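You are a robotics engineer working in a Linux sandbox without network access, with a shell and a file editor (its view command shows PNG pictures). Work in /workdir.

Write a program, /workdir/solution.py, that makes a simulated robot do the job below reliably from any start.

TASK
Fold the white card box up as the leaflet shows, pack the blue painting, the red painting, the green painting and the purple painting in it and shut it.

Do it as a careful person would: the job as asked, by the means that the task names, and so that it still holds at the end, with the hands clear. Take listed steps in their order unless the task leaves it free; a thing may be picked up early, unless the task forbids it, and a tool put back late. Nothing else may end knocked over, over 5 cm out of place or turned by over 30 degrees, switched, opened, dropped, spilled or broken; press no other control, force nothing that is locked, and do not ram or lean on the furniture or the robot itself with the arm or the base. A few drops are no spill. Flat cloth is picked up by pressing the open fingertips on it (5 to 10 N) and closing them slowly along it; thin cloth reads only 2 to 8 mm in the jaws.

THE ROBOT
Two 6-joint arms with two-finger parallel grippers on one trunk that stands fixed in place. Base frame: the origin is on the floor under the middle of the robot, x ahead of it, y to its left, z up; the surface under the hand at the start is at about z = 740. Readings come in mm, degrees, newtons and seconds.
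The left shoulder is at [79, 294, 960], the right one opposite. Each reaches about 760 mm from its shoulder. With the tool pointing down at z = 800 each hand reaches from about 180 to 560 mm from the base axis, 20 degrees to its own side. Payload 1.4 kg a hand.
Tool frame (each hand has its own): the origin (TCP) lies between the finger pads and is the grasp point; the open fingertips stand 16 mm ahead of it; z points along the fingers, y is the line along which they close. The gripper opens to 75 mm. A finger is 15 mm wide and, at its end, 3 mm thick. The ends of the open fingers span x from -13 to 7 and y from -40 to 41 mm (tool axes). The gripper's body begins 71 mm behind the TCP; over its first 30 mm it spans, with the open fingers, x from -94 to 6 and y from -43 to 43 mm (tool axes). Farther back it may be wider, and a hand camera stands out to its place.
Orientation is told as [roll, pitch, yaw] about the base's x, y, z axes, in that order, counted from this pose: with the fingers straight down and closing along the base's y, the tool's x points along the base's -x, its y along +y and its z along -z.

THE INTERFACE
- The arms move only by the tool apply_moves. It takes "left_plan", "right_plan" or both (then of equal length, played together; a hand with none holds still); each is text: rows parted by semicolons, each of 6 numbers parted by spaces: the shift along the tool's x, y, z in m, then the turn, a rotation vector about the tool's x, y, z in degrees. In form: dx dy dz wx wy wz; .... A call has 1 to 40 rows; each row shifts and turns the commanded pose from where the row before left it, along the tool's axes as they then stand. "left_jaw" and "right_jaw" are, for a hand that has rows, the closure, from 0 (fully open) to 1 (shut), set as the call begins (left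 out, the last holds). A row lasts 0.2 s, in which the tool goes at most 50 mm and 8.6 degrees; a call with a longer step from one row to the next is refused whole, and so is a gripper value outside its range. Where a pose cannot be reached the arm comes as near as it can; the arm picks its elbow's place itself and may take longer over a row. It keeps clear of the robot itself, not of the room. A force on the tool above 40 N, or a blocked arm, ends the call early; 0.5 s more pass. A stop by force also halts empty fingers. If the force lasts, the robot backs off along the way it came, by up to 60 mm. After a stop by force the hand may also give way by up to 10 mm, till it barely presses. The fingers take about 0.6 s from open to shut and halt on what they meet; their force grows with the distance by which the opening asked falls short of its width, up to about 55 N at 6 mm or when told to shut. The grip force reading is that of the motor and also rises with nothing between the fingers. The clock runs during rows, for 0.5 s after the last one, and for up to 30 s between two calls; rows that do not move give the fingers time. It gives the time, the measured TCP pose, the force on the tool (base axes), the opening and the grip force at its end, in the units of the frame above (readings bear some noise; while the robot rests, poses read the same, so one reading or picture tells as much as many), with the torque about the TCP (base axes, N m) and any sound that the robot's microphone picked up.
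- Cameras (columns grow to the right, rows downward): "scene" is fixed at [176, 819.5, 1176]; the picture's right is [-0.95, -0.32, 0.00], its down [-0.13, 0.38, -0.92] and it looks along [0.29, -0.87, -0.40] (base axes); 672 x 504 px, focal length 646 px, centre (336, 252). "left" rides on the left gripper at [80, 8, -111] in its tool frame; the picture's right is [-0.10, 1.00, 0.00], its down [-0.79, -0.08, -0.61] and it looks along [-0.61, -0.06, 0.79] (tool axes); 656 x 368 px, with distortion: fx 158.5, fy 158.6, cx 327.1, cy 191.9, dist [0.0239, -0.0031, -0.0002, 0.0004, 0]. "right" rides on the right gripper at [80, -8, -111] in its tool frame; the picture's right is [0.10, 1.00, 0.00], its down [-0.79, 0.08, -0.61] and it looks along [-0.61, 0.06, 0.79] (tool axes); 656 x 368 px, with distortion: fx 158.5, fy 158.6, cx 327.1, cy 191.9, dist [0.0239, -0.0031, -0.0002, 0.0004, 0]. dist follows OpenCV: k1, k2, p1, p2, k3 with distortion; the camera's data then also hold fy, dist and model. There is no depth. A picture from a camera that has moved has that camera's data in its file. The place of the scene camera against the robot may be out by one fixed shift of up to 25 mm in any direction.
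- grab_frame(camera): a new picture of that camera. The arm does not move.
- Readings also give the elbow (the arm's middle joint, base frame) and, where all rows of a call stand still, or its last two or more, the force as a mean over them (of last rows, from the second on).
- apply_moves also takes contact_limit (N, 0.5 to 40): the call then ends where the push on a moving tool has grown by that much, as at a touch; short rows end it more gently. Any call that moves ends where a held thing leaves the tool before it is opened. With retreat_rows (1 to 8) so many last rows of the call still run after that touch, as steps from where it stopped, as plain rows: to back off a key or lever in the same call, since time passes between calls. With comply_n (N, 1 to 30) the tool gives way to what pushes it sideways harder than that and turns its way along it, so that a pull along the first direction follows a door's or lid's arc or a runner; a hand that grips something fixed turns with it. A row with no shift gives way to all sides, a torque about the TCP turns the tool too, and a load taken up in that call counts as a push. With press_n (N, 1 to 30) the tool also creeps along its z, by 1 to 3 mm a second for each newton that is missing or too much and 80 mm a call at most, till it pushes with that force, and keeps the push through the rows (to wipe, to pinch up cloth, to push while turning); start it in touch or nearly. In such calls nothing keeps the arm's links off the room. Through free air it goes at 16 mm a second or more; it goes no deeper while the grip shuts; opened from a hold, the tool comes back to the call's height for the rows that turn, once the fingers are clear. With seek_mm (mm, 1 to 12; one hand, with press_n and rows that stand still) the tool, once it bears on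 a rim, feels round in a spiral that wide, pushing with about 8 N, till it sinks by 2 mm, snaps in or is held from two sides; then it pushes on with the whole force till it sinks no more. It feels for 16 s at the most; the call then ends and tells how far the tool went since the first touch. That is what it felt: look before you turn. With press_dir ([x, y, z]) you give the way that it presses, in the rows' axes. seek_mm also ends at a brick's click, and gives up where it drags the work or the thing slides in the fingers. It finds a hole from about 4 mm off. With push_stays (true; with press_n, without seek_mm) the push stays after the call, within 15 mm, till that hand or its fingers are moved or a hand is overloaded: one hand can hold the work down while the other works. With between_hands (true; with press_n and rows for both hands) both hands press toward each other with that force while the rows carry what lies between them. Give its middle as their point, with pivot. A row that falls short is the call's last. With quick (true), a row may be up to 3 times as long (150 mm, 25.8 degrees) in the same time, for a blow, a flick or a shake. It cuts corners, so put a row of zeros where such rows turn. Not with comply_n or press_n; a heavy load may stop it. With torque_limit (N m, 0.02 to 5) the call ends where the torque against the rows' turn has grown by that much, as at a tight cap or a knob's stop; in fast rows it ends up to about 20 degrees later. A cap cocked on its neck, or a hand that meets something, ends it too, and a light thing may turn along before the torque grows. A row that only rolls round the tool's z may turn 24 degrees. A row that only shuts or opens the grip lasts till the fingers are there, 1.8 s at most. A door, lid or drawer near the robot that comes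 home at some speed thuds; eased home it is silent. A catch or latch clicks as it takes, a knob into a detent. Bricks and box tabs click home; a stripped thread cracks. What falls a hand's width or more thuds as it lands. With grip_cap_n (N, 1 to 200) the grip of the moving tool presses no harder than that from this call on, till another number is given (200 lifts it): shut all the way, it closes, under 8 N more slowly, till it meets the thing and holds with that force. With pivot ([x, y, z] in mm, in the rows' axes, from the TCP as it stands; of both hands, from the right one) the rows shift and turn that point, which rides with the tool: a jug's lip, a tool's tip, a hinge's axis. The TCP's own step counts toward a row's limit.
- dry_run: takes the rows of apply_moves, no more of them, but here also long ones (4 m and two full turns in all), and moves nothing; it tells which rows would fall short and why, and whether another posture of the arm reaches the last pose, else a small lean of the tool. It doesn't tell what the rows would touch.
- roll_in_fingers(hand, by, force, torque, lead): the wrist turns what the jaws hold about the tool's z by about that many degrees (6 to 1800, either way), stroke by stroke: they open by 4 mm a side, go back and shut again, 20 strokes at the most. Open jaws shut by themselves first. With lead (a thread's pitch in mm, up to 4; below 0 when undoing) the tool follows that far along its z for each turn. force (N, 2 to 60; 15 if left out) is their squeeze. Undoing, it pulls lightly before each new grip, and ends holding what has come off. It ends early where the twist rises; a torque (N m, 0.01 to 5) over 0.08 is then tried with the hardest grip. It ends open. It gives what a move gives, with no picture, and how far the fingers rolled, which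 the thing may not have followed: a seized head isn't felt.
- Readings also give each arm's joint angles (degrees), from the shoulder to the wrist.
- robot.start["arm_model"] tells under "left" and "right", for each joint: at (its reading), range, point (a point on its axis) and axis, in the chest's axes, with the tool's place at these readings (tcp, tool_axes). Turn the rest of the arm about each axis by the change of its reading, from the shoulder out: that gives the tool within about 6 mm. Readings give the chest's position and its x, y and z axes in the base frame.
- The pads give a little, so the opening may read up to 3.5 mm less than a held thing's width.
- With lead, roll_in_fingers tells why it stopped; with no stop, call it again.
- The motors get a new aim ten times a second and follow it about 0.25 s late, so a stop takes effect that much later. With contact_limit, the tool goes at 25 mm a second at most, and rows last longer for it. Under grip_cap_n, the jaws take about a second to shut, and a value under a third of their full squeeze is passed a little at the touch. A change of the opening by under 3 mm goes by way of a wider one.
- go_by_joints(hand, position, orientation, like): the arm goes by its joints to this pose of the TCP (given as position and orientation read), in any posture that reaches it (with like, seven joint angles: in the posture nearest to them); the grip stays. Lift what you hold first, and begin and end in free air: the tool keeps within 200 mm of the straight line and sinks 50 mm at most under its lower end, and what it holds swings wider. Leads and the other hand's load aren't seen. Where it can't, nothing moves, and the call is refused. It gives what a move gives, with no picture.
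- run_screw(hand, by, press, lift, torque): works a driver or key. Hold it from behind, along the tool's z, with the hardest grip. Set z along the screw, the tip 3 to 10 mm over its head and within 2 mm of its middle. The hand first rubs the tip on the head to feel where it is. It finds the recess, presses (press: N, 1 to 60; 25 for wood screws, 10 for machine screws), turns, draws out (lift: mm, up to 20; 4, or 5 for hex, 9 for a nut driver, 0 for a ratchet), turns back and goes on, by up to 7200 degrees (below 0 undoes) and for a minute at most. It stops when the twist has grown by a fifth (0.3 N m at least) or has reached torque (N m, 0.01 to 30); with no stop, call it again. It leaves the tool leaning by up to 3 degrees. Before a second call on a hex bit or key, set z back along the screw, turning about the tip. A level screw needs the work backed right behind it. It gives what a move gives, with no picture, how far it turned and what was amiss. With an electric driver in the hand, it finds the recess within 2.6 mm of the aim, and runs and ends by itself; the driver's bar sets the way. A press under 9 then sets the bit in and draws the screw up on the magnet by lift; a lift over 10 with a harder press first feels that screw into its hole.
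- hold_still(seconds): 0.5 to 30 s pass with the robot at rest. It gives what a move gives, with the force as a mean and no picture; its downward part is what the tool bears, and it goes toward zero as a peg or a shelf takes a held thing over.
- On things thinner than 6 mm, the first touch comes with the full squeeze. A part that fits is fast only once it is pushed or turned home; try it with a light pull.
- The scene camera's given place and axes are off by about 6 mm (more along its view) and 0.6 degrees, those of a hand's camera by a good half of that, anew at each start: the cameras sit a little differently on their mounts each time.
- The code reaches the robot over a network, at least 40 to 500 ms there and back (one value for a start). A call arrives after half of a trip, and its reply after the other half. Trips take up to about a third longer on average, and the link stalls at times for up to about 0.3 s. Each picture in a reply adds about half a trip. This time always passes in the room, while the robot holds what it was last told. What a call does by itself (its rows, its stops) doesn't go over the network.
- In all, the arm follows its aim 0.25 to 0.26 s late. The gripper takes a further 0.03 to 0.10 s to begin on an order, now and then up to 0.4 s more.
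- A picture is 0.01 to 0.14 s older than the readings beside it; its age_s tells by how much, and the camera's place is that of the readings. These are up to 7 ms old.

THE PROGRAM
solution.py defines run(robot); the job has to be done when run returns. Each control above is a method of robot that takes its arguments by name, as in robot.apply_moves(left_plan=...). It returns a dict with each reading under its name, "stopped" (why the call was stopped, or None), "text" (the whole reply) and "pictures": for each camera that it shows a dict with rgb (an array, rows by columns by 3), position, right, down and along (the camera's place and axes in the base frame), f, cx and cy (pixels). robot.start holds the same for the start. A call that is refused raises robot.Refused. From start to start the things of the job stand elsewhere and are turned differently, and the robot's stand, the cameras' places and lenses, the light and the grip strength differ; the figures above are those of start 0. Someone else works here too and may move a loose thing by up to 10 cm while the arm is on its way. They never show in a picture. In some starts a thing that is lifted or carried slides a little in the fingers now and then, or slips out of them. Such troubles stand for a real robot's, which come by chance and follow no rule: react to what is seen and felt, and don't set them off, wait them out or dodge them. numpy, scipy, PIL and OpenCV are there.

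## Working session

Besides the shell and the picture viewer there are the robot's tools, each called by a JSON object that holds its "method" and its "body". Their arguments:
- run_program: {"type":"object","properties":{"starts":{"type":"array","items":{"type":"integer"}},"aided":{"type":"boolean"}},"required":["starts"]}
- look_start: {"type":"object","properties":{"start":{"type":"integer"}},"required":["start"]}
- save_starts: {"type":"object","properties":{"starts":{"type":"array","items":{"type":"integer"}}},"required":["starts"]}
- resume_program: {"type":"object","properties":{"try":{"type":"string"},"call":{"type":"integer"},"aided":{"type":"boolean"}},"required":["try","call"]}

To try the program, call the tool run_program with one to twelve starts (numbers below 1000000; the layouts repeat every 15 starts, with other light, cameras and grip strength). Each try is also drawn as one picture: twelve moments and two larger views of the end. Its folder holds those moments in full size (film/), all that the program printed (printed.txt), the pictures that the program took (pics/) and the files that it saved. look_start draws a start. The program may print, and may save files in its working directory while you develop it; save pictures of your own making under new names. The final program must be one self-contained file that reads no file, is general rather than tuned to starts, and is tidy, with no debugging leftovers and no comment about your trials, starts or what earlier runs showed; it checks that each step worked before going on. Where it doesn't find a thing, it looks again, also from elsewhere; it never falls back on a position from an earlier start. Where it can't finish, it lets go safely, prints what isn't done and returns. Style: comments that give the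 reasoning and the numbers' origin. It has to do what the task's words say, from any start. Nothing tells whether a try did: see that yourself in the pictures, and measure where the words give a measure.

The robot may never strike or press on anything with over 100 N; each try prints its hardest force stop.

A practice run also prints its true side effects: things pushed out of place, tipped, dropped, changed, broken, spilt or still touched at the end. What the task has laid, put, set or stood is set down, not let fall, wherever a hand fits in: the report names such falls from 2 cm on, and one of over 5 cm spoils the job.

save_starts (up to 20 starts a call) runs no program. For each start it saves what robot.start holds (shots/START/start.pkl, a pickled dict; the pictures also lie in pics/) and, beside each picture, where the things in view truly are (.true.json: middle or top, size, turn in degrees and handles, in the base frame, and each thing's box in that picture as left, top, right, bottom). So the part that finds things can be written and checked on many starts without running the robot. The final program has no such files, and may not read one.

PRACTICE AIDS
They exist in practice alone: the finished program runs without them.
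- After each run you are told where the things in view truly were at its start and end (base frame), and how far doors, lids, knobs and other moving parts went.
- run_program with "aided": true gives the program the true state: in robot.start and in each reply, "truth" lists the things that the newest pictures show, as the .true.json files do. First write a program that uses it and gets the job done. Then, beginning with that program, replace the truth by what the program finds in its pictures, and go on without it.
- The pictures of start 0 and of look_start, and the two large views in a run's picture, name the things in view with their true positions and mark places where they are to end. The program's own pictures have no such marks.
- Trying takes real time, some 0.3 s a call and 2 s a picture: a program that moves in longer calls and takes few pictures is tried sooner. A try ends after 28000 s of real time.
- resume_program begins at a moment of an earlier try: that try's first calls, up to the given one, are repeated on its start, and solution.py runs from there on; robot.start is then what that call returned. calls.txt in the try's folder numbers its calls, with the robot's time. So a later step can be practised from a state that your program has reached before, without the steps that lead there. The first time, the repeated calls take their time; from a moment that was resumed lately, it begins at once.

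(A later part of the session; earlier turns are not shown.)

```bash
cd /workdir; ls; ls dev; wc -l dev/p_*.py
```

```text
__pycache__
dev
pics
runs
shots
solution.py
start0
e1.py
e10.py
e11.py
e12.py
e13.py
e14.py
e15.py
e16.py
e17.py
e18.py
e19.py
e2.py
e20.py
e21.py
e22.py
e23.py
e24.py
e25.py
e26.py
e27.py
e28.py
e29.py
e3.py
e30.py
e31.py
e32.py
e33.py
e34.py
e4.py
e5.py
e6.py
e7.py
e8.py
e9.py
fit2.py
fit_outline.py
fitcol.py
kin.py
lg.sh
lib.py
mk.sh
mock.py
opt.py
ortho.py
p_arm.py
p_cal.py
p_core.py
p_dev.py
p_devmove.py
p_fold.py
p_lid.py
p_script.py
p_see.py
sheet.py
spheres.npy
  287 dev/p_arm.py
   93 dev/p_cal.py
  122 dev/p_core.py
  106 dev/p_dev.py
   49 dev/p_devmove.py
  394 dev/p_fold.py
   52 dev/p_lid.py
   44 dev/p_script.py
  272 dev/p_see.py
 1419 total
```

```bash
cd /workdir/dev; cat p_core.py p_see.py
```

```text
import numpy as np
import cv2
from scipy.optimize import least_squares
from scipy.spatial.distance import cdist
from scipy.spatial.transform import Rotation as Ro

HANDS = ('left', 'right')
TABLE = 740.0
X, Y, Z = np.eye(3)


def rot(axis, deg):
    axis = np.asarray(axis, float)
    return cv2.Rodrigues(axis / np.linalg.norm(axis) * np.radians(deg))[0]


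def rotvec(R):
    return np.degrees(Ro.from_matrix(R).as_rotvec())


def tf(R=None, p=None):
    T = np.eye(4)
    if R is not None:
        T[:3, :3] = R
    if p is not None:
        T[:3, 3] = p
    return T


def inv(T):
    return tf(T[:3, :3].T, -T[:3, :3].T @ T[:3, 3])


def ap(T, P):
    return np.asarray(P, float) @ T[:3, :3].T + T[:3, 3]


def about(axis, deg, point):
    R = rot(axis, deg)
    point = np.asarray(point, float)
    return tf(R, point - R @ point)


def shifted(T, d):
    return tf(T[:3, :3], T[:3, 3] + np.asarray(d, float))


def blend(A, B, t):
    w = Ro.from_matrix(A[:3, :3].T @ B[:3, :3]).as_rotvec()
    return tf(A[:3, :3] @ cv2.Rodrigues(w * t)[0], A[:3, 3] * (1 - t) + B[:3, 3] * t)


def wrap(a):
    return (a + 180.0) % 360.0 - 180.0


DOWN = np.diag([-1.0, 1.0, -1.0])
SIGN = {'left': -1.0, 'right': 1.0}
HOME = np.array([[0.0, 0, 1], [0, 1, 0], [-1, 0, 0]])
LIMITS = np.array([[-148, 173], [-88, 118], [2, 175], [-88, 88], [2, 178], [-118, 118.0]])
UPPER, FORE, WRIST = 264.0, np.array([245.0, 60.0]), 74.0
TIP = 15.5
WRIST_TO_TIP = np.array([44.0, 0.0, 166.3 + TIP])


def arm_base(hand):
    return np.array([60.0, -300.0 * SIGN[hand], 960.0])


def link_frames(hand, q):
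    """The frames of upper arm, forearm, the two wrist links and the fingertips, for six joint angles."""
    s = SIGN[hand]
    R1 = rot(Z, s * q[0])
    R2 = R1 @ rot(Y, q[1])
    R3 = R2 @ rot(Y, q[2] - 90)
    R4 = R3 @ rot(Y, q[3])
    R5 = R4 @ rot(Z, -s * (q[4] - 90))
    R = R5 @ rot(X, s * q[5]) @ HOME
    shoulder = arm_base(hand) + R1 @ [20, 0, 0]
    elbow = shoulder + R2 @ [0, 0, UPPER]
    fourth = elbow + R3 @ [FORE[0], 0, FORE[1]]
    wrist = fourth + R4 @ [WRIST, 0, 0]
    return np.array([tf(R2, shoulder), tf(R3, elbow), tf(R4, fourth), tf(R5, wrist), tf(R, wrist + R @ WRIST_TO_TIP)])


def forward(hand, q):
    """The fingertips' pose, and each joint's point and axis."""
    s, F = SIGN[hand], link_frames(hand, q)
    across = F[0, :3, 1]
    return F[4], np.array([arm_base(hand), *F[[0, 1, 2, 3, 3], :3, 3]]), np.array([s * Z, across, across, across, -s * F[2, :3, 2], s * F[3, :3, 0]])


def inverse(hand, T):
    """Joint angles (elbow up) for a tool pose, and the least room (degrees) left to a joint's end."""
    s = SIGN[hand]
    w = T[:3, 3] - T[:3, :3] @ WRIST_TO_TIP - arm_base(hand)
    yaw = np.degrees(np.arctan2(w[1], w[0]))
    M = rot(Z, -yaw) @ T[:3, :3] @ HOME.T
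    side = np.degrees(np.arcsin(np.clip(M[1, 0], -1, 1)))
    pitch = np.degrees(np.arctan2(-M[2, 0], M[0, 0]))
    if pitch < -90:
        pitch += 360
    roll = np.degrees(np.arctan2(-M[1, 2], M[1, 1]))
    r = np.hypot(w[0], w[1]) - 20 - WRIST * np.cos(np.radians(pitch))
    h = w[2] + WRIST * np.sin(np.radians(pitch))
    d, fore = np.hypot(r, h), np.hypot(*FORE)
    bend = np.degrees(np.arccos(np.clip((d * d - UPPER ** 2 - fore ** 2) / (2 * UPPER * fore), -1, 1)))
    lean = np.degrees(np.arctan2(r, h) - np.arctan2(fore * np.sin(np.radians(bend)), UPPER + fore * np.cos(np.radians(bend))))
    elbow = bend + np.degrees(np.arctan2(FORE[1], FORE[0]))
    q = np.array([s * yaw, lean, elbow, pitch - lean - elbow + 90, 90 - s * side, s * roll])
    room = min((q - LIMITS[:, 0]).min(), (LIMITS[:, 1] - q).min(), bend - 15 - max(0, d - UPPER - fore))
    return q, room


def read_pose(reply, hand):
    R = Ro.from_euler('xyz', reply[hand + '_orientation'], degrees=True).as_matrix() @ DOWN
    return tf(R, reply[hand + '_position'] + TIP * R[:, 2])


def tool(p, yaw=0.0, pitch=0.0, roll=0.0):
    """pitch > 0: fingers point forward (away from the camera's side); roll > 0: fingers point to the left."""
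    return tf(rot(Z, yaw) @ rot(Y, -pitch) @ rot(X, roll) @ DOWN, p)


# ---------------------------------------------------------------- the box

CARD = 3.0


def _panels():
    """name: (parent, point on the crease, axis that folds it up, outline, which outline edges are cut)."""
    def both(half, cuts):
        return half + [(-x, y) for x, y in half[::-1]], cuts
    table = {
        'floor': (None, None, None, *both([(91.5, -69), (91.5, 69)], '0000')),
        'front': ('floor', (0, -69), -X, *both([(93.2, -112.2), (93.2, -75), (91.5, -69)], '100010')),
        'top': ('front', (0, -112.2), -X, *both([(89, -118.7), (89, -112.2)], '0000')),
        'inner': ('top', (0, -118.7), -X, *both([(32, -160.3), (35, -163.2), (66.5, -163.2), (69, -160.3), (86, -160.3), (89, -118.7)], '010110110101')),
        'back': ('floor', (0, 69), X, *both([(91.5, 69), (91.5, 112.3)], '1010')),
        'lid': ('back', (0, 112.3), X, *both([(87, 112.3), (87, 240)], '0000')),
        'flap': ('lid', (0, 240), X, *both([(82.5, 240), (70.6, 275.7)], '1110')),
    }
    right = {
        'side': ('floor', (91.5, 0), -Y, [(91.5, -65.7), (134.6, -65.7), (134.6, 65.7), (91.5, 65.7)], '0100'),
        'ear': ('side', (0, -65.7), -X, [(94.8, -122), (122.7, -122), (132.7, -101.7), (132.7, -65.7), (94.8, -65.7)], '11101'),
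        'heel': ('side', (0, 65.7), X, [(94.8, 65.7), (132.7, 65.7), (132.7, 96.4), (122.7, 116.6), (94.8, 116.6)], '01111'),
        'wing': ('lid', (87, 0), -Y, [(87, 118.5), (94, 119.5), (98.5, 122.2), (110.4, 135.2), (122.2, 157), (122.2, 220.6), (87, 234.4)], '0011110'),
    }
    for name, (parent, point, axis, outline, cuts) in right.items():
        table[name + 'R'] = (parent + 'R' * (parent == 'side'), point, axis, outline, cuts)
        table[name + 'L'] = (parent + 'L' * (parent == 'side'), (-point[0], point[1]), axis * [1, -1, 1],
                             [(-x, y) for x, y in outline[::-1]], cuts[-2::-1] + cuts[-1])
    return table


PANELS = _panels()
NAMES = list(PANELS)
CREASES = NAMES[1:]
SLOTS = [[(s * 50.3 - 18.3, -64.9), (s * 50.3 - 18.3, -60.3), (s * 50.3 + 18.3, -60.3), (s * 50.3 + 18.3, -64.9)] for s in (1, -1)]


def _edge_samples(step=5.0):
    rows = []
    loops = [(k, PANELS[n][3], PANELS[n][4]) for k, n in enumerate(NAMES)] + [(0, slot, '1111') for slot in SLOTS]
    for k, outline, cuts in loops:
        for a, b, cut in zip(np.array(outline, float), np.roll(outline, -1, 0), cuts):
            length = np.linalg.norm(b - a)
            if cut == '1':
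                n = max(1, int((length - 4) / step))
                d = (b - a) / length
                rows += [(k, *(a + b) / 2 + d * step * (i - (n - 1) / 2), *d) for i in range(n)]
    rows = np.array(rows)
    return rows[:, 0].astype(int), rows[:, 1:3], rows[:, 3:5]


EDGE_PANEL, EDGE_POINT, EDGE_ALONG = _edge_samples()


def frames(angles):
    """For each panel the move that takes its flat coordinates to its folded place in the floor's frame."""
    out = {'floor': np.eye(4)}
    for name in CREASES:
        parent, point, axis = PANELS[name][:3]
        out[name] = out[parent] @ about(axis, angles.get(name, 0.0), [*point, CARD / 2])
    return out


def inside(outline, P):
    """Which of the points P (n x 2) lie in the polygon."""
    a = np.array(outline, float)[:, None]
    b = np.roll(a, -1, 0)
    crosses = (a[..., 1] > P[:, 1]) != (b[..., 1] > P[:, 1])
    x = a[..., 0] + (P[:, 1] - a[..., 1]) * (b[..., 0] - a[..., 0]) / (b[..., 1] - a[..., 1] + 1e-9)
    return (crosses & (P[:, 0] < x)).sum(0) % 2 == 1


# ---------------------------------------------------------------- pictures

class View:
    """One picture with its lens and the best known pose of its camera."""

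    def __init__(self, picture):
        self.rgb = np.asarray(picture['rgb'])
        axes = np.array([picture['right'], picture['down'], picture['along']], float).T
        self.given = tf(Ro.from_matrix(axes).as_matrix(), picture['position'])
        self.pose = self.given
        self.f = np.array([picture['f'], picture.get('fy', picture['f'])], float)
        self.centre = np.array([picture['cx'], picture['cy']], float)
        self.dist = np.array(picture.get('dist', np.zeros(5)), float)
        self.blue = cv2.GaussianBlur(self.rgb[..., 2].astype(np.float32), (0, 0), 0.6)
        self.level = float(np.percentile(self.blue, 97))
        black = (self.rgb.max(2) < max(45, 0.3 * self.level)).astype(np.uint8)
        self.black = cv2.dilate(cv2.morphologyEx(black, cv2.MORPH_OPEN, np.ones((9, 9), np.uint8)), np.ones((5, 5), np.uint8))

    def pixels(self, Pc):
        z = np.maximum(Pc[..., 2], 1e-3)
        x, y = np.clip(Pc[..., 0] / z, -4, 4), np.clip(Pc[..., 1] / z, -4, 4)
        k1, k2, p1, p2, k3 = self.dist
        r = np.minimum(x * x + y * y, 7.0)
        g = 1 + r * (k1 + r * (k2 + r * k3))
        return np.stack([x * g + 2 * p1 * x * y + p2 * (r + 2 * x * x), y * g + p1 * (r + 2 * y * y) + 2 * p2 * x * y], -1) * self.f + self.centre

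    def project(self, P):
        return self.pixels(ap(inv(self.pose), P))

    def rays(self, uv):
        K = np.array([[self.f[0], 0, self.centre[0]], [0, self.f[1], self.centre[1]], [0, 0, 1]])
        xy = cv2.undistortPoints(np.asarray(uv, float).reshape(-1, 1, 2), K, self.dist).reshape(-1, 2)
        return np.c_[xy, np.ones(len(xy))]

    def sample(self, image, uv, outside=np.nan):
        uv = uv.astype(np.float32)
        return cv2.remap(image, uv[..., 0], uv[..., 1], cv2.INTER_LINEAR, borderMode=cv2.BORDER_CONSTANT, borderValue=(outside,) * 3)


def edge_points(C, angles, which=None):
    """Samples on the cut edges, each on the face that looks at the camera C (in the floor's frame)."""
    F = np.array(list(frames(angles).values()))
    if which is None:
        eye = np.einsum('kji,kj->ki', F[:, :3, :3], C[:3, 3] - F[:, :3, 3])
        which = (np.arange(len(EDGE_PANEL)), np.where(eye[EDGE_PANEL, 2] > CARD / 2, CARD, 0.0))
    index, face = which
    G = F[EDGE_PANEL[index]]
    return np.einsum('kij,kj->ki', G[:, :3, :3], np.c_[EDGE_POINT[index], face]) + G[:, :3, 3], G, which


def visible_edges(view, C, angles, only=None):
    """Pixel, outward normal in the picture and identity of every edge sample that no other panel hides."""
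    P, G, (index, face) = edge_points(C, angles)
    eye, to_camera = C[:3, 3], inv(C)
    Pc = ap(to_camera, P)
    sight = (eye - P) / np.linalg.norm(eye - P, axis=1)[:, None]
    ok = (Pc[:, 2] > 20) & (np.hypot(Pc[:, 0], Pc[:, 1]) < 2.5 * Pc[:, 2]) & (np.abs((sight * G[:, :3, 2]).sum(1)) > 0.1)
    if only is not None:
        ok &= np.isin(EDGE_PANEL, [NAMES.index(n) for n in only])
    for k, (name, F) in enumerate(frames(angles).items()):
        e, Q = ap(inv(F), eye), ap(inv(F), P)
        for level in (0.0, CARD):
            t = (level - Q[:, 2]) / (e[2] - Q[:, 2] + 1e-9)
            test = np.flatnonzero(ok & (t > 1e-3) & (t < 1) & (EDGE_PANEL != k))
            if len(test):
                ok[test] &= ~inside(PANELS[name][3], (Q[test] + t[test, None] * (e - Q[test]))[:, :2])
    P, G, index, face = P[ok], G[ok], index[ok], face[ok]
    along = np.einsum('kij,kj->ki', G[:, :3, :2], EDGE_ALONG[index])
    out = np.einsum('kij,kj->ki', G[:, :3, :2], EDGE_ALONG[index][:, ::-1] * [1, -1])
    uv = view.pixels(ap(to_camera, P))
    tangent = view.pixels(ap(to_camera, P + 0.1 * along)) - uv
    normal = tangent[:, ::-1] * [1, -1] / (np.linalg.norm(tangent, axis=1)[:, None] + 1e-12)
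    normal *= np.sign(((view.pixels(ap(to_camera, P + 0.1 * out)) - uv) * normal).sum(1))[:, None]
    free = view.sample(view.black, uv[None], 1)[0] == 0 if len(uv) else np.zeros(0, bool)
    return uv[free], normal[free], (index[free], face[free])


def edge_steps(view, uv, normal, reach):
    """The fall in brightness across each sample, at half-pixel offsets out to `reach`."""
    s = np.arange(-reach - 1, reach + 1.01, 0.5)
    points = uv[:, None] + s[None, :, None] * normal[:, None]
    v = view.sample(view.blue, points)
    v[view.sample(view.black, points, 1) > 0] = np.nan
    return s[2:-2], np.nan_to_num((v[:, :-4] - v[:, 4:]) / (v[:, :-4] + 0.25 * view.level))


def nudge(C, x):
    """The pose turned about its own origin by x[:3] degrees and shifted by x[3:6] mm."""
    return tf(cv2.Rodrigues(np.radians(x[:3]))[0] @ C[:3, :3], C[:3, 3] + x[3:6])


def fit_edges(view, C, angles, spread, loose=None, reaches=(8, 5, 3, 2, 2)):
    """Refines the camera's pose C in the floor's frame, and the creases named in `loose`.

    `spread` is the 6 x 6 covariance of C's error; `loose` gives each free crease's spread in degrees.
    Returns pose, angles, the share of samples that found their edge, and the covariance of all.
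    """
    loose = loose or {}
    x = np.zeros(6 + len(loose))
    prior = np.diag(np.r_[np.zeros(6), [1 / s ** 2 for s in loose.values()]])
    prior[:6, :6] = np.linalg.inv(spread)

    def state(x):
        return nudge(C, x), {**angles, **{n: angles.get(n, 0.0) + d for n, d in zip(loose, x[6:])}}
    H, hits = prior, np.zeros(0, bool)
    index = np.zeros(0, int)
    for reach in reaches:
        uv, normal, (index, face) = visible_edges(view, *state(x))
        hits = np.zeros(len(index), bool)
        if len(uv) < 8:
            break
        s, step = edge_steps(view, uv, normal, reach)
        k = np.clip((np.minimum(step, 0.35) * (1 - 0.5 * (s / reach) ** 2) + 0.2 * step).argmax(1), 1, len(s) - 2)
        i = np.arange(len(k))
        k = np.clip(k + np.sign(step[i, k + 1] - step[i, k - 1]).astype(int) * (np.maximum(step[i, k + 1], step[i, k - 1]) > step[i, k]), 1, len(s) - 2)
        a, b, c = step[i, k - 1], step[i, k], step[i, k + 1]
        found = uv + (s[k] + 0.25 * np.clip((a - c) / (a - 2 * b + c - 1e-9), -2, 2))[:, None] * normal
        ok = b > 0.08
        if ok.sum() < 8:
            break
        which = (index[ok], face[ok])

        def miss(x):
            pose, now = state(x)
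            return ((view.pixels(ap(inv(pose), edge_points(pose, now, which)[0])) - found[ok]) * normal[ok]).sum(1)
        r = miss(x)
        J = np.array([(miss(x + 0.01 * e) - r) / 0.01 for e in np.eye(len(x))]).T
        dx = np.zeros(len(x))
        for _ in range(6):
            w = 1 / (1 + ((r + J @ dx) / (reach / 4)) ** 2) ** 2 / 0.6 ** 2
            H = J.T @ (J * w[:, None]) + prior
            dx = -np.linalg.solve(H, J.T @ (w * r) + prior @ x)
        x = x + dx
        hits[ok] = np.abs(r + J @ dx) < 1.0
    support = {n: (int(hits[EDGE_PANEL[index] == k].sum()), int((EDGE_PANEL[index] == k).sum())) for k, n in enumerate(NAMES)}
    return (*state(x), support, np.linalg.inv(H))


def fingertips(view, mount):
    """The pixel of each open finger's point, found as the apex of its dark outline against the card."""
    tips = []
    for guess in view.pixels(ap(inv(mount), TIP_MARKS)):
        u, v = np.meshgrid(np.arange(-13, 13, 0.125), np.arange(-13, 16, 0.125))
        patch = view.sample(view.blue, np.stack([u, v], -1) + guess)
        dark, light = np.percentile(patch, [4, 70])
        if light - dark < 0.3 * view.level:
            return None
        count, labels, stats, _ = cv2.connectedComponentsWithStats((patch < dark + 0.45 * (light - dark)).astype(np.uint8))
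        rows, cols = np.nonzero(labels == 1 + stats[1:, cv2.CC_STAT_AREA].argmax())
        top = rows < rows.min() + 12
        if rows.min() == 0 or np.ptp(cols[top]) > 48:
            return None
        tips.append(guess + [u[0, 0] + cols[top].mean() / 8, v[0, 0] + rows.min() / 8])
    return np.array(tips)


TIP_MARKS = np.array([[6.0, -39.2, -2.1], [6.0, 39.2, -2.1]])


def from_above(view, middle, half, scale, height):
    """The picture laid on a level plane: rows run along the base's x, columns along its y."""
    t = np.arange(-half, half + 1e-6, scale)
    P = np.stack(np.broadcast_arrays(middle[0] + t[:, None], middle[1] + t[None], height), -1)
    Pc = ap(inv(view.pose), P)
    uv = view.pixels(Pc)
    seen = (Pc[..., 2] > 0.37 * np.hypot(Pc[..., 0], Pc[..., 1])) & (view.sample(view.black, uv, 1) == 0)
    return view.sample(view.rgb, uv, 0).astype(np.float32), seen, P


def match_blank(view, middle, span, yaws, scale=4.0):
    """The flat blank's best place near `middle`, by its white against the bench, and a score up to 1."""
    reach = 320
    rgb, seen, _ = from_above(view, middle, span + reach, scale, TABLE + CARD)
    white = np.clip((rgb[..., 2] / (rgb[..., 0] + 1) - 0.74) / 0.08, -1, 1)
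    white[(rgb.min(2) < 0.7 * rgb.max(2)) | (rgb[..., 2] < 0.4 * view.level)] = -1
    white = (white * seen).astype(np.float32)
    best = (-1.0, None)
    for yaw in yaws:
        R = rot(Z, yaw)[:2, :2]
        shape = np.zeros((int(2 * reach / scale) + 1,) * 2, np.uint8)
        for panel in PANELS.values():
            cv2.fillPoly(shape, [np.round((np.array(panel[3]) @ R.T + reach)[:, ::-1] / scale * 16).astype(np.int32)], 1, shift=4)
        band = np.ones((int(48 / scale) + 1,) * 2, np.uint8)
        template = 2.0 * shape - cv2.dilate(shape, band) - 0.6 * cv2.erode(shape, band)
        scores = cv2.matchTemplate(white, template.astype(np.float32), cv2.TM_CCORR) / np.abs(template).sum()
        _, score, _, (col, row) = cv2.minMaxLoc(scores)
        if score > best[0]:
            best = (score, tf(rot(Z, yaw), [middle[0] - span + row * scale, middle[1] - span + col * scale, TABLE]))
    return best


def share(support, names=None):
    hit, count = np.sum([support[n] for n in names or support], 0)
    return hit / (count + 1e-9), hit


def yaw_of(B):
    return np.degrees(np.arctan2(B[1, 0], B[0, 0]))
```

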